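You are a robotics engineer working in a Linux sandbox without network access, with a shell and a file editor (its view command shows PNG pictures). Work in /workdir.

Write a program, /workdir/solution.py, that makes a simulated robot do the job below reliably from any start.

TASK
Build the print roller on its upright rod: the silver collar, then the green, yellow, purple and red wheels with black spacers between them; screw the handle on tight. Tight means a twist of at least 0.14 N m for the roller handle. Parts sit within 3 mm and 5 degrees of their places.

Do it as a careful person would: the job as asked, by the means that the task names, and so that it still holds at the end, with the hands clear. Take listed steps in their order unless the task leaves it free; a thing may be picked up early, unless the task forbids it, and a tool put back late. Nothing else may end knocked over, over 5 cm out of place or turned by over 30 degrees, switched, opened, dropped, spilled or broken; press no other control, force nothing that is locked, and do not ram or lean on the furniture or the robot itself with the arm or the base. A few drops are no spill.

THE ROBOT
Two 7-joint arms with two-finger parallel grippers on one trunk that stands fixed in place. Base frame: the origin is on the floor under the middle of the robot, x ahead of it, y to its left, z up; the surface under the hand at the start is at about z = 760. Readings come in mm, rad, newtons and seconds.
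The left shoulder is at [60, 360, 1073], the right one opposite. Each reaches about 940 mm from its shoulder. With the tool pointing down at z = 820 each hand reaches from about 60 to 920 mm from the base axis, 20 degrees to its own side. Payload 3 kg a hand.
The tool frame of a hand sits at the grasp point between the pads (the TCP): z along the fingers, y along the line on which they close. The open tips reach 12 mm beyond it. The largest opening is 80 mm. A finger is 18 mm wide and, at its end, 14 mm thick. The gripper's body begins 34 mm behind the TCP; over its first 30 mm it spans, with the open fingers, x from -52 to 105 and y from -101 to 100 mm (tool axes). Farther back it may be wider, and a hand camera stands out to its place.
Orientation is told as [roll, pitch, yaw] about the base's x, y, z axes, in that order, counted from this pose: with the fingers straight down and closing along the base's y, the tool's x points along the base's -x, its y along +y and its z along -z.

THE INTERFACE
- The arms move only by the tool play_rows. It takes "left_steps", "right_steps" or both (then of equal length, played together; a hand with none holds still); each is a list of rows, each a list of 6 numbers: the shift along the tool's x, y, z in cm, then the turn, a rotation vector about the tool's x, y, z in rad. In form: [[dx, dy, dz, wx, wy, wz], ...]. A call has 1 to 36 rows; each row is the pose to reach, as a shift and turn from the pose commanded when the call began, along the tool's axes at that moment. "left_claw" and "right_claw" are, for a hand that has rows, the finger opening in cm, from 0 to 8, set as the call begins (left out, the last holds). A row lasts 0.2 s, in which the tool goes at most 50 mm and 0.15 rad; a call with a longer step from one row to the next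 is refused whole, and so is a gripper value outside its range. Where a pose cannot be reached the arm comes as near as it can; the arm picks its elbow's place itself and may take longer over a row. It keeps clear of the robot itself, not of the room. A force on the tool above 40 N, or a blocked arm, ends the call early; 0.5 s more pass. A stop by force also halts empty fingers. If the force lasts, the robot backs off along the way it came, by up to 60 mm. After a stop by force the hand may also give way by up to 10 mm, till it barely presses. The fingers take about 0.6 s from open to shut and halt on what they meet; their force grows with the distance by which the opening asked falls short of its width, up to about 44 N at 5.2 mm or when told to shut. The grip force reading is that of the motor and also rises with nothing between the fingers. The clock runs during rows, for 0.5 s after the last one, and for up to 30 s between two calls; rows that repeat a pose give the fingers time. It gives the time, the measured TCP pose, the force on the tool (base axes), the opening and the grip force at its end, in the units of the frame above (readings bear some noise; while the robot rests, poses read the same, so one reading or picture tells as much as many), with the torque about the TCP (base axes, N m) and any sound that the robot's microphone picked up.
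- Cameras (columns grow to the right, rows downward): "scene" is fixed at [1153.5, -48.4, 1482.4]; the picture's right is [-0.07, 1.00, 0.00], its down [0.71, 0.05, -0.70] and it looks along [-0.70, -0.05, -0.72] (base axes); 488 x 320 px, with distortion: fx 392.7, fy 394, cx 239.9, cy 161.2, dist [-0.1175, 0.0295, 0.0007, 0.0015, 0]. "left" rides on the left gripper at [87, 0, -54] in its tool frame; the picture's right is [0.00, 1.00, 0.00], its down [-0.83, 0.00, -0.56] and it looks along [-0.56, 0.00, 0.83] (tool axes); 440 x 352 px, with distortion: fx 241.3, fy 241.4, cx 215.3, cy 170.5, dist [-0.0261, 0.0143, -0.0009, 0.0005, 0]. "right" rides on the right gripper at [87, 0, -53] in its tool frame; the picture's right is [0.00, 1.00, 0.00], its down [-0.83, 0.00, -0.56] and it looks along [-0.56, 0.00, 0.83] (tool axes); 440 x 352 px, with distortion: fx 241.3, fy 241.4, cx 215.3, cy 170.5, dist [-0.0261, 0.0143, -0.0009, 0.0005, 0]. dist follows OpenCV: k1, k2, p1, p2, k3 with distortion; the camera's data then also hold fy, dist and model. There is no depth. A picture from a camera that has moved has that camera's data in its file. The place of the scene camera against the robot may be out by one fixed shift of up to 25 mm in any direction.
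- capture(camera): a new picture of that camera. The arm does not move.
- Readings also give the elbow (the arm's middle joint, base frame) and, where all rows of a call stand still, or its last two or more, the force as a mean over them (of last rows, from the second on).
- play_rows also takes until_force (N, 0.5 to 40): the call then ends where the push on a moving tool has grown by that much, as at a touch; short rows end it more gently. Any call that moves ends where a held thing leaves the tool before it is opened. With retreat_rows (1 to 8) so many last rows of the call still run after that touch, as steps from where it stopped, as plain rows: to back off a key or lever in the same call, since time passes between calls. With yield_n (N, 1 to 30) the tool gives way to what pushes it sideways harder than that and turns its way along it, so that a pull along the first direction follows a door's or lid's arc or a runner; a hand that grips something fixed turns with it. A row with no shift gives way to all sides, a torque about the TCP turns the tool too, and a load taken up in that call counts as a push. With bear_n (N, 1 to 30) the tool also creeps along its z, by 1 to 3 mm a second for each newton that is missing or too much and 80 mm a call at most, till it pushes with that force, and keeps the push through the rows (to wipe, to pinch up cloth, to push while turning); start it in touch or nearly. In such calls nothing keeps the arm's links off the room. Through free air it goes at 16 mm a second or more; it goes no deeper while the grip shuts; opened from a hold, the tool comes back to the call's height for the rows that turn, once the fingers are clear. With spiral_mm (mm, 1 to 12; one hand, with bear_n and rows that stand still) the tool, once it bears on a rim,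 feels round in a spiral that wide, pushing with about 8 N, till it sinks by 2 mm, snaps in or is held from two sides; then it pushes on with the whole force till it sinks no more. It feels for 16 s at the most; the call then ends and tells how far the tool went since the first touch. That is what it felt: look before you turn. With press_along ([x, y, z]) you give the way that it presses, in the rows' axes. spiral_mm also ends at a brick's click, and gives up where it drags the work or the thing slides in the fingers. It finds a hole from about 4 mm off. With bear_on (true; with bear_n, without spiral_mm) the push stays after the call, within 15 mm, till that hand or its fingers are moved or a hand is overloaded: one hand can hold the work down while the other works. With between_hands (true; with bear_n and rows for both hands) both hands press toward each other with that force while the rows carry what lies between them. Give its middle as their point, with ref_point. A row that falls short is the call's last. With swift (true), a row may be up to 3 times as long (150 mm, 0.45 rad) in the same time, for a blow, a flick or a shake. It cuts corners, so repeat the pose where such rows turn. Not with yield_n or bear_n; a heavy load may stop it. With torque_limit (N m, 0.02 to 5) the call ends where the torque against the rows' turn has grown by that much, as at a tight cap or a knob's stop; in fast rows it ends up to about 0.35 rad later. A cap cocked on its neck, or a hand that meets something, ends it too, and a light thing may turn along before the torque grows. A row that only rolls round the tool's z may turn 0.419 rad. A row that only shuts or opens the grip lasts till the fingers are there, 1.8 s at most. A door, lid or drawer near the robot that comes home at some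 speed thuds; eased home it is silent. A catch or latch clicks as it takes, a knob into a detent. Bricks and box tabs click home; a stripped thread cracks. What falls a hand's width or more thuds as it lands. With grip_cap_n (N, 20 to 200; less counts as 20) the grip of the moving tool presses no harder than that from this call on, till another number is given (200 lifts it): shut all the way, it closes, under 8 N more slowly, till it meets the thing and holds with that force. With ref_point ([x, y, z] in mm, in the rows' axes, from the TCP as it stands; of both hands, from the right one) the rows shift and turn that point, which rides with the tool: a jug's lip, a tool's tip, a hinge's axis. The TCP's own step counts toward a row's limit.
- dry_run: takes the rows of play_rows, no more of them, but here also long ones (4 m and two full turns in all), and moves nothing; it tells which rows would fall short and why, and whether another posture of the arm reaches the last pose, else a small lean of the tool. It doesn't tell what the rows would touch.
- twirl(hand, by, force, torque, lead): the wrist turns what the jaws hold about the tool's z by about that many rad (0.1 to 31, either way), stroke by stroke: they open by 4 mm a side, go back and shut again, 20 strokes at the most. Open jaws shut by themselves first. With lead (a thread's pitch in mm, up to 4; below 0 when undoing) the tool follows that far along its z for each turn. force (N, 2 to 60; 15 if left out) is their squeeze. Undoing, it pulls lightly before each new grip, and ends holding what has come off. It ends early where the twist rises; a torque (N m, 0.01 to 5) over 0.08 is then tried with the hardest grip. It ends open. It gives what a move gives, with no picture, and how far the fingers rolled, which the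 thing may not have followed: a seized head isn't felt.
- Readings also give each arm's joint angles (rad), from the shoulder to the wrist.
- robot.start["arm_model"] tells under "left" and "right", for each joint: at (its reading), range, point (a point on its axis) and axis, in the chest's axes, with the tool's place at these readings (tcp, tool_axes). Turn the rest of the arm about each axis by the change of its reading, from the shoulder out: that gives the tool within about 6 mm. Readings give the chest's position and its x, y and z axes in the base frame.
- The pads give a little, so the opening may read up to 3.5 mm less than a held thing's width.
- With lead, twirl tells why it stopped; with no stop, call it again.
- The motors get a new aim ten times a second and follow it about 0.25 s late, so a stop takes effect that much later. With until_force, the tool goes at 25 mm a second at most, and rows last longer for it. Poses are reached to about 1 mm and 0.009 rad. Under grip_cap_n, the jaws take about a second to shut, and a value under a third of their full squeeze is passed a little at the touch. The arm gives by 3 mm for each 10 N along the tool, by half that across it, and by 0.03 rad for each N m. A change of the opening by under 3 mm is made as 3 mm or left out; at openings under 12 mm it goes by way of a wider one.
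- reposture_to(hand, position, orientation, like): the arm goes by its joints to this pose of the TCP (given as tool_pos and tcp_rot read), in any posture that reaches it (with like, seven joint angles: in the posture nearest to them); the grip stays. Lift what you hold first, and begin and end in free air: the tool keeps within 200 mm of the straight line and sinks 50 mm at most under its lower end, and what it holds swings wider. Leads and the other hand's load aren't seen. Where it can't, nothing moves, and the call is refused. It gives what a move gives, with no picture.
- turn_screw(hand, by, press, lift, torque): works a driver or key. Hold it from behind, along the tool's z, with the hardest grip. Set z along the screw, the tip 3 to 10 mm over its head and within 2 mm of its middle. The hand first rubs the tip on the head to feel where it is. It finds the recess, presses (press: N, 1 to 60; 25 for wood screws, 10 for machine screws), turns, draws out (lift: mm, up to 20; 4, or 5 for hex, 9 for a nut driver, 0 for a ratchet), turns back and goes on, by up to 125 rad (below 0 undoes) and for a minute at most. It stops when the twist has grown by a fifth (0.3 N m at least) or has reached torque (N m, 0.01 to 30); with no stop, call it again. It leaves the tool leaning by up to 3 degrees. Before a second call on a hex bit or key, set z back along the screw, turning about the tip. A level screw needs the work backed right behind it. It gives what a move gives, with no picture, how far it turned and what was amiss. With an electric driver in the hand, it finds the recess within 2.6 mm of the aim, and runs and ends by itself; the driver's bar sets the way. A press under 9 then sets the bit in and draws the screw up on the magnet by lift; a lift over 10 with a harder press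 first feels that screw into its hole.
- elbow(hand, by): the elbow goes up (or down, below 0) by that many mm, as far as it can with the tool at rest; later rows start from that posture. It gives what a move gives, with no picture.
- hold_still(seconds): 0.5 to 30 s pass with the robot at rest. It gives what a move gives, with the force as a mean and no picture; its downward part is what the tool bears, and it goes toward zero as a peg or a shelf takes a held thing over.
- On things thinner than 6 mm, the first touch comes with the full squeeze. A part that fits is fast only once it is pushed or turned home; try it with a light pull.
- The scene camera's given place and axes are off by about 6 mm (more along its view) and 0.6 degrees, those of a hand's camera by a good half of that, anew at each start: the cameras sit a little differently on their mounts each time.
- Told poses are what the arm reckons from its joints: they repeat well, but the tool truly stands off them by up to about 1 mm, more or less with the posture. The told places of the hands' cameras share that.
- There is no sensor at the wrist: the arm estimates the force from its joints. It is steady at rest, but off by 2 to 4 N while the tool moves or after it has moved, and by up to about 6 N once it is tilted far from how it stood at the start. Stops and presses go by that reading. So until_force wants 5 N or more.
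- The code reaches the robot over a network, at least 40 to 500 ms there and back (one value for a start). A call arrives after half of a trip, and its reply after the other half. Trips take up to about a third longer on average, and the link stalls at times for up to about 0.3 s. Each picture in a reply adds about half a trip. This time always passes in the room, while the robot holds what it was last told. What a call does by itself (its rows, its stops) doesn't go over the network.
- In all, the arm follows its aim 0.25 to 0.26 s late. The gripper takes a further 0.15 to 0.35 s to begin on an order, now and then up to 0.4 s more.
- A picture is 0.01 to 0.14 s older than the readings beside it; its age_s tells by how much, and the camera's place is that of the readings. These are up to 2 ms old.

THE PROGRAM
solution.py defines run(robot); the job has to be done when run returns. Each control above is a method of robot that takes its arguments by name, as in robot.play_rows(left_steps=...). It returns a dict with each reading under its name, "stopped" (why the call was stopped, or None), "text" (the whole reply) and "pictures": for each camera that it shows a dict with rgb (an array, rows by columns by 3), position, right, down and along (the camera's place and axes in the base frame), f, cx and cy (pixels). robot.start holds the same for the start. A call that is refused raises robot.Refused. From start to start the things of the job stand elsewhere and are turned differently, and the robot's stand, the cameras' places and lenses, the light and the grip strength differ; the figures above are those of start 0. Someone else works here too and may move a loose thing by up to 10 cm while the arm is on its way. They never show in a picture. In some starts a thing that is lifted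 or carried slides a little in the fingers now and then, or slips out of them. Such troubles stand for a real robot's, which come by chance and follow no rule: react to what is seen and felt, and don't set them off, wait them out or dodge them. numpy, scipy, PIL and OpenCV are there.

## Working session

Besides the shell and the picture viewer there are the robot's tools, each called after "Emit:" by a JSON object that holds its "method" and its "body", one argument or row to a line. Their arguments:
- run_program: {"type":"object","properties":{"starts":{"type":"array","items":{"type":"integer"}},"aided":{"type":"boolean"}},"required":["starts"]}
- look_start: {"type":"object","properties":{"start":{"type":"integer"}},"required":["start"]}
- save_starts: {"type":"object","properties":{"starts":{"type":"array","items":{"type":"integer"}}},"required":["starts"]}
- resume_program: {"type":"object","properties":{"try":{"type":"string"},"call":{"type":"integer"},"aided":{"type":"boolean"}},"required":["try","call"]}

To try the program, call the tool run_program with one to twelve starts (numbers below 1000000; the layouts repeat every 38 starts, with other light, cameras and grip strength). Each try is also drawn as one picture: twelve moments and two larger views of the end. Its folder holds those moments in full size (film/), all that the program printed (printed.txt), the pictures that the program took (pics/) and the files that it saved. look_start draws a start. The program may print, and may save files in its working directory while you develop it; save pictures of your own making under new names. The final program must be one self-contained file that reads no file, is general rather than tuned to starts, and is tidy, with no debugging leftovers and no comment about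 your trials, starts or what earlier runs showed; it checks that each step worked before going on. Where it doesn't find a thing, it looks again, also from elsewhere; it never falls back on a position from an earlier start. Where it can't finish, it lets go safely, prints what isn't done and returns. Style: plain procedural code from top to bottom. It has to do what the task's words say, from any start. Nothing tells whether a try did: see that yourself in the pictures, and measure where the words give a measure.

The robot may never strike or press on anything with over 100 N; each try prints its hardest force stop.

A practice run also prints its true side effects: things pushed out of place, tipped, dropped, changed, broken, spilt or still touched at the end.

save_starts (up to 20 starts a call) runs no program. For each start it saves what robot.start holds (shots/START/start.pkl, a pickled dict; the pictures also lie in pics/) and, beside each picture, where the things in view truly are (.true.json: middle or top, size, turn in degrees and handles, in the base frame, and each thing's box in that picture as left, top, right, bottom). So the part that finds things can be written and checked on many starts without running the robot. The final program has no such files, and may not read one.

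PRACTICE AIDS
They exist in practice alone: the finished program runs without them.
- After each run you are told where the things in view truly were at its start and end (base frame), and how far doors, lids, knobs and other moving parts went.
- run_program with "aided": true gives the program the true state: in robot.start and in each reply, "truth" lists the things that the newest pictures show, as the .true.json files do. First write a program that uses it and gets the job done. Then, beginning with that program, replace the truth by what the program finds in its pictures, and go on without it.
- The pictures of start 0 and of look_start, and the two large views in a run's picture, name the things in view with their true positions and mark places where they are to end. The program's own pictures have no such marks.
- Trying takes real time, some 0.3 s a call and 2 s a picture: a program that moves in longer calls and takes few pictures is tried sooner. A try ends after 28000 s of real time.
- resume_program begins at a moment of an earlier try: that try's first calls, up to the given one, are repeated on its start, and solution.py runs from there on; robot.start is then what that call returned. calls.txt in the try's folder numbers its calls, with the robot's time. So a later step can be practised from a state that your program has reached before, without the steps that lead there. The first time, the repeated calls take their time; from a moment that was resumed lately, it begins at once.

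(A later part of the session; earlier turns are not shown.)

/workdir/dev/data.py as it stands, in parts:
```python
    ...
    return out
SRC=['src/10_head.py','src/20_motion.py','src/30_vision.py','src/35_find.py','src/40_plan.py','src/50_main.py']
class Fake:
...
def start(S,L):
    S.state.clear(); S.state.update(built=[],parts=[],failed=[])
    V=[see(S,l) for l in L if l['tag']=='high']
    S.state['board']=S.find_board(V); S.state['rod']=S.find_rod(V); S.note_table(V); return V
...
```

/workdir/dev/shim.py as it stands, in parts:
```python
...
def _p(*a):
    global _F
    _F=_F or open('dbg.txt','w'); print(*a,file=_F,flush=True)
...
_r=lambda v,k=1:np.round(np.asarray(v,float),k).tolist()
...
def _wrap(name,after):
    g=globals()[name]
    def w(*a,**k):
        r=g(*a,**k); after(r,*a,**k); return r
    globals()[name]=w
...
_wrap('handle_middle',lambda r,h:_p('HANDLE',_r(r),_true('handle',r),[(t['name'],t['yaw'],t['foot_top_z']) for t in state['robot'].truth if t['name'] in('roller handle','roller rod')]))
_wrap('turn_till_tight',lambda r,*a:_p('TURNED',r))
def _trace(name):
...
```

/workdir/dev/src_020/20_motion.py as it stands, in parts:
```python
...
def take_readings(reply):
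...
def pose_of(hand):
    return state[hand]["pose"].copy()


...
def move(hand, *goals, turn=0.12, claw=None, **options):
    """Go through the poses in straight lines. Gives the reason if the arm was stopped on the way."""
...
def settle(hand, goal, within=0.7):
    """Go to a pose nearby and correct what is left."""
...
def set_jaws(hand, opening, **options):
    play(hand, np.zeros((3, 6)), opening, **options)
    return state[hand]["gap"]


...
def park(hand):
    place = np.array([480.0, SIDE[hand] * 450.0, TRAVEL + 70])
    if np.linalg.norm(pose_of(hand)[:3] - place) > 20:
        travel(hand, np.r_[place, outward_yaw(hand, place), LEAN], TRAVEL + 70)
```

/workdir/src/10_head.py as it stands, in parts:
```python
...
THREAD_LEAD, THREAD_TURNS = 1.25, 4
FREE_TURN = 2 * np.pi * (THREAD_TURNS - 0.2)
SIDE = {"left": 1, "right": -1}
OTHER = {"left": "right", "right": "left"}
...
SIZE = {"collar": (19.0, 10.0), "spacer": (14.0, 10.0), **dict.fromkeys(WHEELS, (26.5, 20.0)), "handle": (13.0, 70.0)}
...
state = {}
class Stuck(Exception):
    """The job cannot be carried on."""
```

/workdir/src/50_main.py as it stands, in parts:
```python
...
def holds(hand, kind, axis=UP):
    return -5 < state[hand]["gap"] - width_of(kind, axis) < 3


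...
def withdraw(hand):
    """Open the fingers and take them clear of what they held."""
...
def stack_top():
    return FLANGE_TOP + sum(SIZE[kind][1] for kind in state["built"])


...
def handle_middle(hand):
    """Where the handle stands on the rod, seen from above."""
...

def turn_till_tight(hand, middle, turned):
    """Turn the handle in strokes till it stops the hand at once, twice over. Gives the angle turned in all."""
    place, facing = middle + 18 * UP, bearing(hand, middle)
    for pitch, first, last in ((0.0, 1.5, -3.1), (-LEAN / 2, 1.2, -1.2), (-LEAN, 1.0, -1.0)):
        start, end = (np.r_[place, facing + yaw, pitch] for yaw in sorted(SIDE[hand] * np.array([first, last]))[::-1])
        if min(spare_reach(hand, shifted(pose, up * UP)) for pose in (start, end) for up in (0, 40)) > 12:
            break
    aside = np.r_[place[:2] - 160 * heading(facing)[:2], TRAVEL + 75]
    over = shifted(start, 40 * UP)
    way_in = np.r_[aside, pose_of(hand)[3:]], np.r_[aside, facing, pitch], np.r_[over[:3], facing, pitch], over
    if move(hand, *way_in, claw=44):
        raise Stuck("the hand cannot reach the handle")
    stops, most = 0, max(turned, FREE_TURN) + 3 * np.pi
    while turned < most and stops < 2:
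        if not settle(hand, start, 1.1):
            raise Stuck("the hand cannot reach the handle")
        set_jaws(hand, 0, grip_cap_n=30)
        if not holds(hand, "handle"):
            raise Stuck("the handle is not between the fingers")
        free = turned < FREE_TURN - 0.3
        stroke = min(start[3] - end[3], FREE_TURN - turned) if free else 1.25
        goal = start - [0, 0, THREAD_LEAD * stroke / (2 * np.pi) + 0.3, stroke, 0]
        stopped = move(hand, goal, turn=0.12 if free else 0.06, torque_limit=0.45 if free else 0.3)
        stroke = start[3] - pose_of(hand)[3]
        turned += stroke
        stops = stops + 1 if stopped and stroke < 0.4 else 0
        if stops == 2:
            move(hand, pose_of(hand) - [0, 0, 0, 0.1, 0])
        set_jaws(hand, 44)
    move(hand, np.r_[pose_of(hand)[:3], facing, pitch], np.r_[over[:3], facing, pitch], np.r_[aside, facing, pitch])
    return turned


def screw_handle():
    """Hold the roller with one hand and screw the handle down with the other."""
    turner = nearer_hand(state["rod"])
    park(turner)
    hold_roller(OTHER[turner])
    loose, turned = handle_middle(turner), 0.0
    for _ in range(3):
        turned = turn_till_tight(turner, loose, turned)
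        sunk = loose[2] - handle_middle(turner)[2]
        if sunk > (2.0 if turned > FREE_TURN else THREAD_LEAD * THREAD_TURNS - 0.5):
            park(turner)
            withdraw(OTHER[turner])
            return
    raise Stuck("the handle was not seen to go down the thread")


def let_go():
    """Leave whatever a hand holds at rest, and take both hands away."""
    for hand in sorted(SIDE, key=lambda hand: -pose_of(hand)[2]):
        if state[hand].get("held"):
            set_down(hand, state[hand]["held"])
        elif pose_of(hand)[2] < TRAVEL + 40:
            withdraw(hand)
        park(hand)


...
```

```bash
cd /workdir; grep -v "^  #\|^    " runs/015_start5/printed.txt | cut -c1-175 | head -24; sed -n '/def run/,$p' runs/015_start5/solution.py | head -40; grep "turn \|grip" runs/014_start5/printed.txt | tail -8 | cut -c1-170
```

```text
L F [-3.8, -0.1, 2.4] T [0.25, -0.02, 0.29] R F [0.3, -0.4, -0.6] T [-0.21, -0.08, -0.18] 25.9 18.6 [(98.0, 960.0), (-91.0, 769.0), [-23.0, 25.0, -10.0, -79.0]]
-22 L F [-1.7, -1.0, 2.2] T [0.53, -0.11, -0.1] R F [1.5, 0.5, -0.9] T [0.05, -0.03, 0.18] 25.9 18.7 [(93.0, 960.0), (-92.0, 769.0), [-24.0, 24.0, -11.0, -80.0]] None
-29 L F [-1.6, -1.8, 2.6] T [0.53, 0.08, -0.04] R F [-1.5, -0.7, 1.3] T [0.01, -0.06, 0.22] 25.9 18.1 [(93.0, 960.0), (-92.0, 769.0), [-24.0, 24.0, -11.0, -80.0]] None
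-34 L F [-0.4, 0.6, 2.6] T [0.41, 0.05, -0.21] R F [-1.5, -1.0, 2.7] T [-0.15, -0.13, 0.32] 25.9 17.4 [(93.0, 960.0), (-93.0, 769.0), [-25.0, 24.0, -11.0, -80.0]] None
-40 L F [1.1, 0.0, 2.6] T [0.55, 0.05, -0.27] R F [0.2, -1.6, 3.1] T [-0.11, 0.09, 0.41] 25.9 17.9 [(93.0, 960.0), (-93.0, 769.0), [-25.0, 24.0, -11.0, -81.0]] None
-49 L F [0.2, 0.5, 2.4] T [0.34, -0.01, -0.3] R F [-0.1, -1.5, 4.6] T [-0.02, 0.11, 0.22] 25.5 17.6 [(93.0, 960.0), (-93.0, 769.0), [-25.0, 24.0, -11.0, -80.0]] None
-57 L F [0.2, 0.5, 0.7] T [0.31, -0.04, -0.32] R F [0.9, -1.1, 4.9] T [-0.06, 0.17, 0.23] 25.9 19.1 [(92.0, 960.0), (-93.0, 769.0), [-25.0, 24.0, -12.0, -81.0]] None
open L F [-0.7, -1.1, 1.8] T [0.55, -0.04, -0.06] R F [2.0, -0.1, -0.3] T [-0.03, 0.14, -0.09] 38.1 0.1 [(93.0, 960.0), (-93.0, 769.0), [-25.0, 24.0, -11.0, -80.0]]
back L F [-1.3, -0.9, 1.9] T [0.52, -0.05, 0.02] R F [1.0, 0.7, -0.4] T [-0.07, 0.2, 0.11] 38.1 0.1
shut L F [-0.4, -0.6, 1.1] T [0.44, -0.03, 0.05] R F [1.1, 0.2, -0.7] T [0.0, 0.2, 0.12] 25.5 44.0 [(93.0, 960.0), (-93.0, 769.0), [-25.0, 24.0, -11.0, -80.0]]
52 L F [-2.0, 0.0, 3.5] T [0.51, 0.04, -0.28] R F [0.1, 0.1, -3.3] T [-0.2, 0.07, 0.45] 25.5 43.7 [(88.0, 960.0), (-97.0, 770.0), [-29.0, 20.0, -15.0, -85.0]] None
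46 L F [0.3, 0.2, 6.8] T [0.38, 0.11, -0.66] R F [-1.1, 1.4, -8.3] T [-0.03, 0.22, 0.46] 25.5 43.9 [(82.0, 962.0), (-103.0, 771.0), [-35.0, 13.0, -22.0, -91.0]] None
40 L F [-1.2, 2.1, 7.4] T [0.22, 0.11, -0.44] R F [-0.6, 1.9, -8.7] T [-0.14, 0.01, 0.37] 25.5 43.8 [(76.0, 963.0), (-109.0, 772.0), [-41.0, 8.0, -27.0, -97.0]] None
34 L F [0.5, 0.8, 8.0] T [0.49, 0.23, -0.6] R F [-0.9, 1.9, -8.3] T [-0.03, -0.02, 0.35] 25.5 43.8 [(71.0, 962.0), (-114.0, 772.0), [-46.0, 2.0, -33.0, -102.0]] None
26 L F [0.5, 0.3, 6.2] T [0.36, 0.23, -0.7] R F [1.0, 1.9, -8.3] T [0.0, -0.06, 0.47] 25.5 43.8 [(62.0, 962.0), (-123.0, 771.0), [-55.0, -6.0, -41.0, -111.0]] None
17 L F [0.6, 2.1, 6.5] T [0.23, 0.19, -0.65] R F [0.5, 0.0, -7.7] T [-0.1, -0.22, 0.33] 25.5 43.6 [(54.0, 962.0), (-132.0, 772.0), [-63.0, -15.0, -50.0, -119.0]] None
6 L F [0.5, 1.0, 5.1] T [0.08, 0.14, -0.67] R F [0.6, 0.4, -9.5] T [-0.06, -0.19, 0.51] 25.9 43.7 [(43.0, 963.0), (-143.0, 772.0), [-75.0, -26.0, -61.0, -130.0]] None
-12 L F [-0.9, 0.5, 7.8] T [0.39, 0.08, -0.34] R F [0.9, 0.8, -8.0] T [0.05, 0.07, 0.37] 25.9 44.2 [(25.0, 963.0), (-160.0, 772.0), [-92.0, -43.0, -78.0, -148.0]] None
-34 L F [-0.3, 1.8, 3.9] T [0.32, 0.08, -0.31] R F [-0.3, 1.1, -4.7] T [-0.04, 0.12, 0.27] 25.9 43.7 [(3.0, 962.0), (177.0, 771.0), [-114.0, -66.0, -101.0, -170.0]] None
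open L F [-0.5, 1.1, 0.2] T [0.43, 0.01, 0.01] R F [-0.1, 0.3, 0.1] T [0.02, 0.06, 0.01] 37.7 0.1 [(3.0, 961.0), (178.0, 770.0), [-114.0, -65.0, -100.0, -170.0]]
real 333 s, cpu 2 s, 19 pictures
def run(robot):
    D=np.radians; begin(robot,{'left':1.83,'right':0.17}); h='right'; rod=np.array([795,0,972.]); robot.verbose=False
    b=bearing(h,rod); P=D(-30); W=1.0; z=1016
    print(*tq(),yaws())
    for w in (-0.4,-0.5,-0.6,-0.7,-0.85,-1.0):
        s=move(h,np.r_[rod[:2],z,b+w,P]); print('%.0f'%np.degrees(pose_of(h)[3]-b),*tq(),yaws(),s and s[:150])
    set_jaws(h,38,grip_cap_n=200); print('open',*tq(),yaws())
    move(h,np.r_[rod[:2],z,b+W,P]); print('back',*tq()); set_jaws(h,0); print('shut',*tq(),yaws())
    for w in (0.9,0.8,0.7,0.6,0.45,0.3,0.1,-0.2,-0.6):
        s=move(h,np.r_[rod[:2],z,b+w,P]); print('%.0f'%np.degrees(pose_of(h)[3]-b),*tq(),yaws(),s and s[:150])
    set_jaws(h,38); print('open',*tq(),yaws())


# ---- development only
import pickle as _pk, time as _tm
class _Log:
    def __init__(s,robot):
        s.r=robot; s.Refused=robot.Refused; s.start=robot.start; s.log=[]; s.truth=robot.start.get('truth'); s.last=robot.start; s.tag=''; s.verbose=True; s.n=0
        for c,p in robot.start.get('pictures',{}).items(): s.log.append(dict(tag='start',cam=c,pic=dict(p),truth=s.truth,read=s._read(robot.start)))
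    def _read(s,r): return {k:v for k,v in r.items() if k not in('pictures','truth','arm_model','text')}
    def __getattr__(s,name):
        def f(**kw):
            s.n+=1
            r=getattr(s.r,name)(**kw)
            if r.get('truth'): s.truth=r['truth']
            if name=='capture':
                c=kw['camera']; s.log.append(dict(tag=s.tag,n=s.n,cam=c,pic=dict(r['pictures'][c]),truth=r.get('truth'),read=s._read(s.last)))
            elif name!='dry_run':
                s.last=r
                h=kw.get('hand') or ('left' if 'left_steps' in kw else 'right')
                extra=[l[:150] for l in r['text'].split('\n') if l.split(':')[0] not in r or l.startswith(('fingers','strokes','sound'))]
                extra=[l for l in extra if not l.startswith('stopped')]
                if s.verbose or r['stopped'] or extra:
                    print('  #%d t%.0f'%(s.n,r['clock']),name[:5],h[0],r[h+'_tool_pos'],r[h+'_tcp_rot'],'F',r[h+'_ft_force'],'Tz',r[h+'_wrist_torque'][2],'gap',r[h+'_finger_gap'],(r['stopped'] or '')[:110],extra or '')
            return r
        return f
_run=run
def run(robot):
    robot=_Log(robot); t0=_tm.time()
    try: _run(robot)
9 grip L F [0.0, 0.7, 1.3] T [0.24, -0.1, -0.13] R F [-1.2, -0.8, -1.3] T [0.15, 0.05, 0.14] 25.5 18.0
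  turn [795.0, 0.0, 1017.3, -1.0, -0.53] L F [-0.7, 1.4, 2.4] T [0.12, -0.24, -0.15] R F [1.8, -2.1, 0.4] T [0.18, 0.14, 0.03] 25.5 17.3 None
10 grip L F [0.1, 0.4, 1.6] T [0.28, -0.04, -0.12] R F [0.8, 0.7, 0.0] T [-0.12, 0.24, 0.19] 25.9 17.5
  turn [794.9, -0.1, 1016.7, -1.0, -0.53] L F [-2.0, 1.0, 2.4] T [0.12, -0.16, 0.0] R F [0.9, -2.0, -0.1] T [0.03, -0.11, 0.12] 25.9 17.8 None
11 grip L F [-0.7, 0.9, 2.9] T [0.42, 0.04, -0.03] R F [-0.3, 1.5, -0.5] T [-0.21, 0.11, 0.02] 25.9 17.9
  turn [795.7, -0.7, 1017.0, -1.0, -0.53] L F [-1.8, 1.7, 0.9] T [-0.11, -0.07, -0.19] R F [2.5, -1.2, 1.6] T [-0.16, 0.08, -0.03] 25.9 17.5 None
12 grip L F [0.3, 1.9, 1.8] T [0.31, 0.05, -0.16] R F [0.0, 1.4, -1.0] T [-0.16, 0.1, 0.08] 25.5 17.2
  turn [795.9, 0.2, 1016.5, -0.29, -0.52] L F [-3.8, -0.1, 2.4] T [0.25, -0.02, 0.29] R F [0.3, -0.4, -0.6] T [-0.21, -0.08, -0.18] 25.9 18.5 stopped in row 13 (right han
```

```bash
cd /workdir; python3 - <<'E'
p='src/50_main.py'; s=open(p).read()
s=s.replace('''def turn_till_tight(hand, middle, turned):
    """Turn the handle in strokes till it stops the hand at once, twice over. Gives the angle turned in all."""
''','''def twist_between(hand):
    """The twist about the rod between a hand and the other one, as the mean of several readings."""
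    replies = [take_readings(state["robot"].hold_still(seconds=0.5)) for _ in range(6)]
    return np.mean([reply[hand + "_wrist_torque"][2] - reply[OTHER[hand] + "_wrist_torque"][2] for reply in replies]) / 2


def stroke_handle(hand, start, turned):
    """Turn the handle by one stroke, in a grip that slips before the thread takes harm. Gives the angle and the twist."""
    if not settle(hand, start, 1.1):
        raise Stuck("the hand cannot reach the handle")
    set_jaws(hand, 0, grip_cap_n=26)
    if not holds(hand, "handle"):
        raise Stuck("the handle is not between the fingers")
    free = turned < FREE_TURN - 0.3
    angle = min(state["stroke"], FREE_TURN - turned) if free else 1.25
    goal = start - [0, 0, THREAD_LEAD * angle / (2 * np.pi) + 0.3, angle, 0]
    move(hand, goal, turn=0.12 if free else 0.06, torque_limit=0.45 if free else 0.3)
    if not free:
        move(hand, pose_of(hand) - [0, 0, 0, 0.25, 0])
    angle, wound = start[3] - pose_of(hand)[3], 0.0 if free else twist_between(hand)
    set_jaws(hand, 44)
    return angle, 0.0 if free else wound - twist_between(hand)


def turn_till_tight(hand, middle, turned):
    """Turn the handle in strokes till it is tight. Gives the angle turned in all and the last twist."""
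'''.replace('def stroke_handle(hand, start, turned)','def stroke_handle(hand, start, longest, turned)').replace('state["stroke"]','longest'))
old=s[s.index('    stops, most = 0, max'):s.index('    move(hand, np.r_[pose_of(hand)[:3], facing, pitch]')]
new='''    twist, most = 0.0, max(turned, FREE_TURN) + 2 * np.pi
    for _ in range(40):
        angle, twist = stroke_handle(hand, start, start[3] - end[3], turned)
        turned += angle
        if twist > TIGHT or turned > most:
            break
'''.replace('twist, most = 0.0, max','most = max')
s=s.replace(old,new)
s=s.replace('''np.r_[aside, facing, pitch])
    return turned
''','''np.r_[aside, facing, pitch])
    return turned, twist
''')
old=s[s.index('        turned = turn_till_tight(turner'):s.index('def let_go')]
new='''        turned, twist = turn_till_tight(turner, loose, turned)
        height = handle_middle(turner)[2]
        if twist > TIGHT and height < max(loose[2] - 2, stack_top() - SIZE["handle"][1] / 2 + 3.5):
            park(turner)
            withdraw(OTHER[turner])
            return twist
    raise Stuck("the handle did not go tight on the wheels")


'''
s=s.replace(old,new)
s=s.replace('''        screw_handle()
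        print("Done: the roller is built and its handle is tight.")''','''        twist = screw_handle()
        print(f"Done: the roller is built and its handle is tightened to about {twist:.2f} N m.")''')
open(p,'w').write(s)
p='src/10_head.py'; s=open(p).read()
s=s.replace('''FREE_TURN = 2 * np.pi * (THREAD_TURNS - 0.2)
''','''FREE_TURN = 2 * np.pi * (THREAD_TURNS - 0.15)
# The twist to be felt in N m: the 0.14 asked for and a margin for the readings' noise.
TIGHT = 0.22
''')
open(p,'w').write(s)
p='dev/shim.py'; s=open(p).read()
s=s.replace("_wrap('turn_till_tight'","_wrap('stroke_handle',lambda r,*a:_p('STROKE',_r(r,2),_r(a[-1],2)))\n_wrap('twist_between',lambda r,*a:_p('TWIST',_r(r,2)))\n_wrap('turn_till_tight'")
s=s.replace("'Tz',r[h+'_wrist_torque'][2],","'Tz',r[h+'_wrist_torque'][2],r[OTHER[h]+'_wrist_torque'][2],")
open(p,'w').write(s)
E
sed -n '/^def twist_between/,/^def let_go/p' src/50_main.py; dev/build.sh src/*.py dev/shim.py
```

```text
def twist_between(hand):
    """The twist about the rod between a hand and the other one, as the mean of several readings."""
    replies = [take_readings(state["robot"].hold_still(seconds=0.5)) for _ in range(6)]
    return np.mean([reply[hand + "_wrist_torque"][2] - reply[OTHER[hand] + "_wrist_torque"][2] for reply in replies]) / 2


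def stroke_handle(hand, start, longest, turned):
    """Turn the handle by one stroke, in a grip that slips before the thread takes harm. Gives the angle and the twist."""
    if not settle(hand, start, 1.1):
        raise Stuck("the hand cannot reach the handle")
    set_jaws(hand, 0, grip_cap_n=26)
    if not holds(hand, "handle"):
        raise Stuck("the handle is not between the fingers")
    free = turned < FREE_TURN - 0.3
    angle = min(longest, FREE_TURN - turned) if free else 1.25
    goal = start - [0, 0, THREAD_LEAD * angle / (2 * np.pi) + 0.3, angle, 0]
    move(hand, goal, turn=0.12 if free else 0.06, torque_limit=0.45 if free else 0.3)
    if not free:
        move(hand, pose_of(hand) - [0, 0, 0, 0.25, 0])
    angle, wound = start[3] - pose_of(hand)[3], 0.0 if free else twist_between(hand)
    set_jaws(hand, 44)
    return angle, 0.0 if free else wound - twist_between(hand)


def turn_till_tight(hand, middle, turned):
    """Turn the handle in strokes till it is tight. Gives the angle turned in all and the last twist."""
    place, facing = middle + 18 * UP, bearing(hand, middle)
    for pitch, first, last in ((0.0, 1.5, -3.1), (-LEAN / 2, 1.2, -1.2), (-LEAN, 1.0, -1.0)):
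        start, end = (np.r_[place, facing + yaw, pitch] for yaw in sorted(SIDE[hand] * np.array([first, last]))[::-1])
        if min(spare_reach(hand, shifted(pose, up * UP)) for pose in (start, end) for up in (0, 40)) > 12:
            break
    aside = np.r_[place[:2] - 160 * heading(facing)[:2], TRAVEL + 75]
    over = shifted(start, 40 * UP)
    way_in = np.r_[aside, pose_of(hand)[3:]], np.r_[aside, facing, pitch], np.r_[over[:3], facing, pitch], over
    if move(hand, *way_in, claw=44):
        raise Stuck("the hand cannot reach the handle")
    most = max(turned, FREE_TURN) + 2 * np.pi
    for _ in range(40):
        angle, twist = stroke_handle(hand, start, start[3] - end[3], turned)
        turned += angle
        if twist > TIGHT or turned > most:
            break
    move(hand, np.r_[pose_of(hand)[:3], facing, pitch], np.r_[over[:3], facing, pitch], np.r_[aside, facing, pitch])
    return turned, twist


def screw_handle():
    """Hold the roller with one hand and screw the handle down with the other."""
    turner = nearer_hand(state["rod"])
    park(turner)
    hold_roller(OTHER[turner])
    loose, turned = handle_middle(turner), 0.0
    for _ in range(3):
        turned, twist = turn_till_tight(turner, loose, turned)
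        height = handle_middle(turner)[2]
        if twist > TIGHT and height < max(loose[2] - 2, stack_top() - SIZE["handle"][1] / 2 + 3.5):
            park(turner)
            withdraw(OTHER[turner])
            return twist
    raise Stuck("the handle did not go tight on the wheels")


def let_go():
```

Emit:
{"method": "run_program", "body": {
  "starts": [22,3,2,7,9,14,24,13,1,16,10,6],
  "aided": true
}}

```text
start 22: the program ran to its end; ended at 519 s after 227 calls; force stops 0; side effects: none; picture: runs/021_start22/film.png
truly, at the start (base frame, mm): collar middle [535.0, -195.0, 774.0], turned -90.0 degrees; print wheel middle [645.0, -200.0, 779.0], turned -90.0 degrees; spacer ring middle [535.0, 45.0, 774.0], turned -74.0 degrees; print wheel middle [640.0, 200.0, 779.0], turned -90.0 degrees; spacer ring middle [467.0, 82.0, 774.0], turned -127.0 degrees; print wheel middle [645.0, -110.0, 779.0], turned -90.0 degrees; spacer ring middle [696.0, -51.0, 773.0], turned -63.0 degrees; print wheel middle [635.0, 110.0, 779.0], turned -90.0 degrees; roller handle middle [499.0, -52.0, 784.0], turned -41.0 degrees; roller rod middle [645.0, 0.0, 870.0], turned -90.0 degrees; wide flat paintbrush middle [763.0, -120.0, 794.0], turned 65.0 degrees; roller work board middle [575.0, 0.0, 782.0], turned -90.0 degrees; spare mixing cup middle [810.0, -305.0, 775.0], turned -50.0 degrees
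truly, at the end (base frame, mm): print wheel middle [645.0, 0.0, 859.0], turned -20.0 degrees; print wheel middle [645.0, 0.0, 889.0], turned -150.0 degrees; print wheel middle [645.0, 0.0, 919.0], turned -95.0 degrees; print wheel middle [645.0, 0.0, 949.0], turned -84.0 degrees; roller handle middle [503.0, -75.0, 784.0], turned -124.0 degrees; sponge middle [780.0, -560.0, 776.0]
Stopped: the handle could not be picked up. Not done: put on the handle, screw the handle tight.
real 895 s, cpu 74 s, 56 pictures

start 3: the program ran to its end; ended at 683 s after 346 calls; force stops 0; side effects: none; picture: runs/021_start3/film.png
truly, at the start (base frame, mm): collar middle [647.0, -230.0, 774.0], turned -80.0 degrees; print wheel middle [745.0, -250.0, 779.0], turned -90.0 degrees; spacer ring middle [741.0, 102.0, 774.0], turned -122.0 degrees; print wheel middle [742.0, 177.0, 779.0], turned -170.0 degrees; spacer ring middle [608.0, -63.0, 774.0], turned 82.0 degrees; print wheel middle [759.0, -142.0, 779.0], turned 43.0 degrees; spacer ring middle [582.0, -150.0, 774.0], turned 0.0 degrees; print wheel middle [733.0, 23.0, 779.0], turned -145.0 degrees; roller handle middle [778.0, -396.0, 775.0], turned 129.0 degrees; roller rod middle [745.0, -50.0, 870.0], turned -90.0 degrees; roller work board middle [675.0, -50.0, 782.0], turned -90.0 degrees
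truly, at the end (base frame, mm): print wheel middle [745.0, -50.0, 859.0], turned -110.0 degrees; print wheel middle [744.0, -50.0, 889.0], turned 101.0 degrees; print wheel middle [744.0, -50.0, 919.0], turned -11.0 degrees; print wheel middle [744.0, -50.0, 949.0], turned -110.0 degrees; roller handle middle [745.0, -50.0, 995.0], turned -176.0 degrees
Done: the roller is built and its handle is tightened to about 0.28 N m.
real 2691 s, cpu 46 s, 51 pictures

start 2: the program ran to its end; ended at 748 s after 366 calls; force stops 0; side effects: none; picture: runs/021_start2/film.png
truly, at the start (base frame, mm): collar middle [702.0, -245.0, 774.0], turned 116.0 degrees; print wheel middle [795.0, -250.0, 779.0], turned -90.0 degrees; spacer ring middle [660.0, 173.0, 774.0], turned 72.0 degrees; print wheel middle [801.0, 199.0, 779.0], turned -107.0 degrees; spacer ring middle [684.0, -118.0, 774.0], turned 31.0 degrees; print wheel middle [795.0, -160.0, 779.0], turned -90.0 degrees; spacer ring middle [724.0, 221.0, 774.0], turned 88.0 degrees; print wheel middle [797.0, 51.0, 779.0], turned -13.0 degrees; roller handle middle [665.0, -172.0, 784.0], turned 62.0 degrees; roller rod middle [795.0, -50.0, 870.0], turned -90.0 degrees; roller work board middle [725.0, -50.0, 782.0], turned -90.0 degrees
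truly, at the end (base frame, mm): print wheel middle [795.0, -50.0, 859.0], turned -35.0 degrees; print wheel middle [795.0, -50.0, 889.0], turned -126.0 degrees; print wheel middle [795.0, -50.0, 919.0], turned -108.0 degrees; print wheel middle [795.0, -50.0, 949.0], turned -7.0 degrees; roller handle middle [795.0, -50.0, 995.0], turned -83.0 degrees
Done: the roller is built and its handle is tightened to about 0.25 N m.
real 2902 s, cpu 56 s, 53 pictures

start 7: the program ran to its end; ended at 551 s after 277 calls; force stops 0; side effects: none; picture: runs/021_start7/film.png
truly, at the start (base frame, mm): collar middle [535.0, -145.0, 774.0], turned -90.0 degrees; print wheel middle [645.0, -150.0, 779.0], turned -90.0 degrees; spacer ring middle [544.0, 140.0, 774.0], turned 67.0 degrees; print wheel middle [629.0, 283.0, 779.0], turned -122.0 degrees; spacer ring middle [599.0, -222.0, 774.0], turned -176.0 degrees; print wheel middle [645.0, -60.0, 779.0], turned -90.0 degrees; spacer ring middle [496.0, 17.0, 774.0], turned 110.0 degrees; print wheel middle [620.0, 165.0, 779.0], turned -45.0 degrees; roller handle middle [678.0, -219.0, 783.0], turned -17.0 degrees; roller rod middle [645.0, 50.0, 870.0], turned -90.0 degrees; bottle cap middle [770.0, 250.0, 766.0], turned -90.0 degrees; roller work board middle [575.0, 50.0, 782.0], turned -90.0 degrees; violet paint jar middle [805.0, 33.0, 779.0], turned -98.0 degrees; grass painting middle [811.0, 49.0, 760.0], its own corners [[737.0, 153.0, 760.0], [740.0, -58.0, 760.0], [888.0, -55.0, 760.0], [887.0, 155.0, 760.0]], 100% lying open; paint jar lid middle [840.0, 265.0, 765.0], turned -70.0 degrees; wide flat paintbrush middle [763.0, -70.0, 794.0], turned 65.0 degrees
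truly, at the end (base frame, mm): print wheel middle [645.0, 50.0, 859.0], turned -30.0 degrees; print wheel middle [645.0, 51.0, 889.0], turned -153.0 degrees; print wheel middle [645.0, 51.0, 919.0], turned -103.0 degrees; print wheel middle [645.0, 51.0, 949.0], turned -55.0 degrees; roller handle middle [645.0, 50.0, 995.0], turned -92.0 degrees; sponge middle [780.0, -510.0, 776.0]
Done: the roller is built and its handle is tightened to about 0.23 N m.
real 1946 s, cpu 41 s, 49 pictures

start 9: the program ran to its end; ended at 854 s after 387 calls; force stops 5, the hardest at 52 N; side effects: none; picture: runs/021_start9/film.png
truly, at the start (base frame, mm): collar middle [573.0, -148.0, 774.0], turned -169.0 degrees; print wheel middle [645.0, -150.0, 779.0], turned -90.0 degrees; spacer ring middle [535.0, 149.0, 774.0], turned 22.0 degrees; print wheel middle [640.0, 250.0, 779.0], turned -90.0 degrees; spacer ring middle [645.0, -228.0, 774.0], turned 31.0 degrees; print wheel middle [645.0, -60.0, 779.0], turned -90.0 degrees; spacer ring middle [699.0, 48.0, 771.0], turned 150.0 degrees; print wheel middle [616.0, 139.0, 779.0], turned 34.0 degrees; roller handle middle [518.0, -199.0, 784.0], turned 77.0 degrees; roller rod middle [645.0, 50.0, 870.0], turned -90.0 degrees; roller work board middle [575.0, 50.0, 782.0], turned -90.0 degrees; bottle cap middle [770.0, 250.0, 766.0], turned -90.0 degrees
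truly, at the end (base frame, mm): print wheel middle [645.0, 50.0, 859.0], turned 69.0 degrees; print wheel middle [645.0, 50.0, 889.0], turned -104.0 degrees; print wheel middle [645.0, 50.0, 919.0], turned -92.0 degrees; print wheel middle [645.0, 50.0, 949.0], turned 45.0 degrees; roller handle middle [568.0, -182.0, 804.0], turned -144.0 degrees; sponge middle [780.0, -510.0, 776.0]
Stopped: the handle could not be picked up. Not done: put on the handle, screw the handle tight.
real 1249 s, cpu 107 s, 90 pictures

start 14: the program ran to its end; ended at 741 s after 327 calls; force stops 0; side effects: none; picture: runs/021_start14/film.png
truly, at the start (base frame, mm): collar middle [585.0, -145.0, 774.0], turned -90.0 degrees; print wheel middle [695.0, -150.0, 779.0], turned -90.0 degrees; spacer ring middle [561.0, -41.0, 774.0], turned -103.0 degrees; print wheel middle [690.0, 250.0, 779.0], turned -90.0 degrees; spacer ring middle [527.0, 93.0, 774.0], turned 176.0 degrees; print wheel middle [713.0, -51.0, 779.0], turned -89.0 degrees; spacer ring middle [747.0, 104.0, 772.0], turned 88.0 degrees; print wheel middle [685.0, 160.0, 779.0], turned -90.0 degrees; roller handle middle [576.0, 13.0, 784.0], turned -145.0 degrees; roller rod middle [695.0, 50.0, 870.0], turned -90.0 degrees; roller work board middle [625.0, 50.0, 782.0], turned -90.0 degrees; wide flat paintbrush middle [813.0, -70.0, 794.0], turned 65.0 degrees; spare mixing cup middle [860.0, -255.0, 775.0], turned -50.0 degrees
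truly, at the end (base frame, mm): print wheel middle [695.0, 50.0, 859.0], turned -81.0 degrees; print wheel middle [696.0, 50.0, 889.0], turned -104.0 degrees; print wheel middle [696.0, 50.0, 919.0], turned -106.0 degrees; print wheel middle [696.0, 50.0, 949.0], turned -101.0 degrees; roller handle middle [696.0, 50.0, 995.0], turned -120.0 degrees
Done: the roller is built and its handle is tightened to about 0.29 N m.
real 2262 s, cpu 92 s, 58 pictures

start 24: the program ran to its end; ended at 670 s after 315 calls; force stops 2, the hardest at 40 N; side effects: none; picture: runs/021_start24/film.png
truly, at the start (base frame, mm): collar middle [585.0, -95.0, 774.0], turned -90.0 degrees; print wheel middle [695.0, -100.0, 779.0], turned -90.0 degrees; spacer ring middle [563.0, -1.0, 774.0], turned -112.0 degrees; print wheel middle [704.0, 312.0, 779.0], turned -54.0 degrees; spacer ring middle [626.0, 27.0, 774.0], turned -15.0 degrees; print wheel middle [709.0, 3.0, 779.0], turned -55.0 degrees; spacer ring middle [597.0, 179.0, 774.0], turned -36.0 degrees; print wheel middle [685.0, 210.0, 779.0], turned -90.0 degrees; roller handle middle [577.0, 84.0, 784.0], turned -67.0 degrees; roller rod middle [695.0, 100.0, 870.0], turned -90.0 degrees; roller work board middle [625.0, 100.0, 782.0], turned -90.0 degrees; wide flat paintbrush middle [813.0, -20.0, 794.0], turned 65.0 degrees; spare mixing cup middle [860.0, -205.0, 775.0], turned -50.0 degrees
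truly, at the end (base frame, mm): print wheel middle [695.0, 100.0, 859.0], turned -95.0 degrees; print wheel middle [695.0, 100.0, 889.0], turned -69.0 degrees; print wheel middle [695.0, 99.0, 919.0], turned -65.0 degrees; print wheel middle [695.0, 100.0, 949.0], turned 50.0 degrees; roller handle middle [616.0, -128.0, 804.0], turned -137.0 degrees
Stopped: the handle could not be picked up. Not done: put on the handle, screw the handle tight.
real 966 s, cpu 77 s, 79 pictures

start 13: the program ran to its end; ended at 658 s after 341 calls; force stops 0; side effects: none; picture: runs/021_start13/film.png
truly, at the start (base frame, mm): collar middle [618.0, -158.0, 774.0], turned 90.0 degrees; print wheel middle [745.0, -150.0, 779.0], turned -90.0 degrees; spacer ring middle [609.0, 23.0, 774.0], turned 7.0 degrees; print wheel middle [740.0, 250.0, 779.0], turned -90.0 degrees; spacer ring middle [686.0, 42.0, 774.0], turned 2.0 degrees; print wheel middle [745.0, -60.0, 779.0], turned -90.0 degrees; spacer ring middle [607.0, 230.0, 774.0], turned -109.0 degrees; print wheel middle [735.0, 115.0, 779.0], turned 176.0 degrees; roller handle middle [699.0, -287.0, 775.0], turned 85.0 degrees; roller rod middle [745.0, 50.0, 870.0], turned -90.0 degrees; roller work board middle [675.0, 50.0, 782.0], turned -90.0 degrees; bottle cap middle [870.0, 250.0, 766.0], turned -90.0 degrees
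truly, at the end (base frame, mm): print wheel middle [746.0, 49.0, 859.0], turned -45.0 degrees; print wheel middle [746.0, 49.0, 889.0], turned -134.0 degrees; print wheel middle [746.0, 49.0, 919.0], turned -122.0 degrees; print wheel middle [746.0, 49.0, 949.0], turned -106.0 degrees; roller handle middle [746.0, 49.0, 995.0], turned 21.0 degrees
Done: the roller is built and its handle is tightened to about 0.29 N m.
real 2498 s, cpu 58 s, 53 pictures

start 1: the program ran to its end; ended at 652 s after 320 calls; force stops 0; side effects: none; picture: runs/021_start1/film.png
truly, at the start (base frame, mm): collar middle [515.0, -292.0, 774.0], turned -84.0 degrees; print wheel middle [645.0, -300.0, 779.0], turned -90.0 degrees; spacer ring middle [522.0, -187.0, 774.0], turned 96.0 degrees; print wheel middle [640.0, 100.0, 779.0], turned -90.0 degrees; spacer ring middle [514.0, 76.0, 774.0], turned 124.0 degrees; print wheel middle [633.0, -207.0, 779.0], turned -115.0 degrees; spacer ring middle [584.0, 174.0, 774.0], turned 95.0 degrees; print wheel middle [635.0, 10.0, 779.0], turned -90.0 degrees; roller handle middle [485.0, -137.0, 784.0], turned -99.0 degrees; bottle cap middle [770.0, 100.0, 766.0], turned -90.0 degrees; roller rod middle [645.0, -100.0, 870.0], turned -90.0 degrees; paint jar lid middle [840.0, 115.0, 765.0], turned -70.0 degrees; blank drawing sheet middle [795.0, 285.0, 760.0], its own corners [[714.0, 384.0, 760.0], [729.0, 175.0, 760.0], [876.0, 185.0, 760.0], [862.0, 395.0, 760.0]], 100% lying open; paint jar lid middle [915.0, 85.0, 794.0], turned -80.0 degrees; white paint jar middle [915.0, 85.0, 779.0], turned -80.0 degrees; roller work board middle [575.0, -100.0, 782.0], turned -90.0 degrees
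truly, at the end (base frame, mm): print wheel middle [646.0, -100.0, 859.0], turned -81.0 degrees; print wheel middle [645.0, -100.0, 889.0], turned -118.0 degrees; print wheel middle [646.0, -100.0, 919.0], turned -159.0 degrees; print wheel middle [646.0, -100.0, 949.0], turned -127.0 degrees; roller handle middle [645.0, -100.0, 995.0], turned -162.0 degrees; postcard-size canvas board middle [765.0, 525.0, 762.0], turned -95.0 degrees
Done: the roller is built and its handle is tightened to about 0.22 N m.
real 2639 s, cpu 43 s, 47 pictures

start 16: the program ran to its end; ended at 1142 s after 596 calls; force stops 0; side effects: none; picture: runs/021_start16/film.png
truly, at the start (base frame, mm): collar middle [534.0, -125.0, 774.0], turned 82.0 degrees; print wheel middle [645.0, -150.0, 779.0], turned -90.0 degrees; spacer ring middle [482.0, 71.0, 774.0], turned 28.0 degrees; print wheel middle [623.0, 321.0, 779.0], turned -41.0 degrees; spacer ring middle [461.0, -87.0, 774.0], turned 160.0 degrees; print wheel middle [643.0, -50.0, 779.0], turned -54.0 degrees; spacer ring middle [569.0, 100.0, 774.0], turned -175.0 degrees; print wheel middle [645.0, 117.0, 779.0], turned -177.0 degrees; roller handle middle [515.0, -204.0, 782.0], turned 74.0 degrees; roller rod middle [645.0, 50.0, 870.0], turned -90.0 degrees; spare mixing cup middle [810.0, -255.0, 775.0], turned -50.0 degrees; wide flat paintbrush middle [763.0, -70.0, 794.0], turned 65.0 degrees; roller work board middle [575.0, 50.0, 782.0], turned -90.0 degrees; bottle cap middle [770.0, 250.0, 766.0], turned -90.0 degrees; round paintbrush middle [822.0, -350.0, 771.0], turned 0.0 degrees; fine liner brush middle [821.0, -390.0, 770.0], turned 0.0 degrees
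truly, at the end (base frame, mm): print wheel middle [645.0, 51.0, 859.0], turned -66.0 degrees; print wheel middle [645.0, 51.0, 889.0], turned -56.0 degrees; print wheel middle [645.0, 51.0, 919.0], turned -54.0 degrees; print wheel middle [645.0, 51.0, 949.0], turned 119.0 degrees; roller handle middle [645.0, 51.0, 995.0], turned 122.0 degrees; sponge middle [780.0, -510.0, 776.0]; blank drawing sheet middle [795.0, 435.0, 760.0], its own corners [[714.0, 535.0, 760.0], [729.0, 325.0, 760.0], [876.0, 335.0, 760.0], [861.0, 545.0, 760.0]], 100% lying open
Done: the roller is built and its handle is tightened to about 0.22 N m.
real 5766 s, cpu 54 s, 56 pictures

start 10: the program ran to its end; ended at 776 s after 336 calls; force stops 0; side effects: none; picture: runs/021_start10/film.png
truly, at the start (base frame, mm): collar middle [585.0, -295.0, 774.0], turned -90.0 degrees; print wheel middle [695.0, -300.0, 779.0], turned -90.0 degrees; spacer ring middle [608.0, -68.0, 774.0], turned -150.0 degrees; print wheel middle [680.0, 178.0, 779.0], turned 30.0 degrees; spacer ring middle [689.0, -388.0, 771.0], turned 70.0 degrees; print wheel middle [695.0, -210.0, 779.0], turned -90.0 degrees; spacer ring middle [583.0, 168.0, 774.0], turned -137.0 degrees; print wheel middle [701.0, 28.0, 779.0], turned 18.0 degrees; roller handle middle [555.0, -140.0, 784.0], turned 94.0 degrees; roller rod middle [695.0, -100.0, 870.0], turned -90.0 degrees; roller work board middle [625.0, -100.0, 782.0], turned -90.0 degrees; bottle cap middle [820.0, 100.0, 766.0], turned -90.0 degrees
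truly, at the end (base frame, mm): print wheel middle [694.0, -100.0, 859.0], turned -62.0 degrees; print wheel middle [694.0, -99.0, 889.0], turned -21.0 degrees; print wheel middle [694.0, -99.0, 919.0], turned -127.0 degrees; print wheel middle [694.0, -100.0, 949.0], turned -8.0 degrees; roller handle middle [694.0, -100.0, 995.0], turned 79.0 degrees
Done: the roller is built and its handle is tightened to about 0.25 N m.
real 3174 s, cpu 41 s, 47 pictures

start 6: the program ran to its end; ended at 700 s after 339 calls; force stops 0; side effects: none; picture: runs/021_start6/film.png
truly, at the start (base frame, mm): collar middle [570.0, -294.0, 774.0], turned 127.0 degrees; print wheel middle [695.0, -300.0, 779.0], turned -90.0 degrees; spacer ring middle [551.0, 113.0, 774.0], turned -26.0 degrees; print wheel middle [679.0, 151.0, 779.0], turned -104.0 degrees; spacer ring middle [586.0, -163.0, 774.0], turned 141.0 degrees; print wheel middle [677.0, -214.0, 779.0], turned -35.0 degrees; spacer ring middle [610.0, 89.0, 774.0], turned 83.0 degrees; print wheel middle [674.0, 10.0, 779.0], turned -94.0 degrees; roller handle middle [598.0, -30.0, 784.0], turned 50.0 degrees; bottle cap middle [820.0, 100.0, 766.0], turned -90.0 degrees; roller rod middle [695.0, -100.0, 870.0], turned -90.0 degrees; blank drawing sheet middle [845.0, 285.0, 760.0], its own corners [[764.0, 384.0, 760.0], [779.0, 175.0, 760.0], [926.0, 185.0, 760.0], [912.0, 395.0, 760.0]], 100% lying open; paint jar lid middle [890.0, 115.0, 765.0], turned -70.0 degrees; roller work board middle [625.0, -100.0, 782.0], turned -90.0 degrees
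truly, at the end (base frame, mm): print wheel middle [696.0, -100.0, 859.0], turned -72.0 degrees; print wheel middle [696.0, -100.0, 889.0], turned -146.0 degrees; print wheel middle [696.0, -100.0, 919.0], turned -71.0 degrees; print wheel middle [696.0, -100.0, 949.0], turned -129.0 degrees; roller handle middle [695.0, -100.0, 995.0], turned 49.0 degrees
Done: the roller is built and its handle is tightened to about 0.23 N m.
real 2799 s, cpu 44 s, 50 pictures
```

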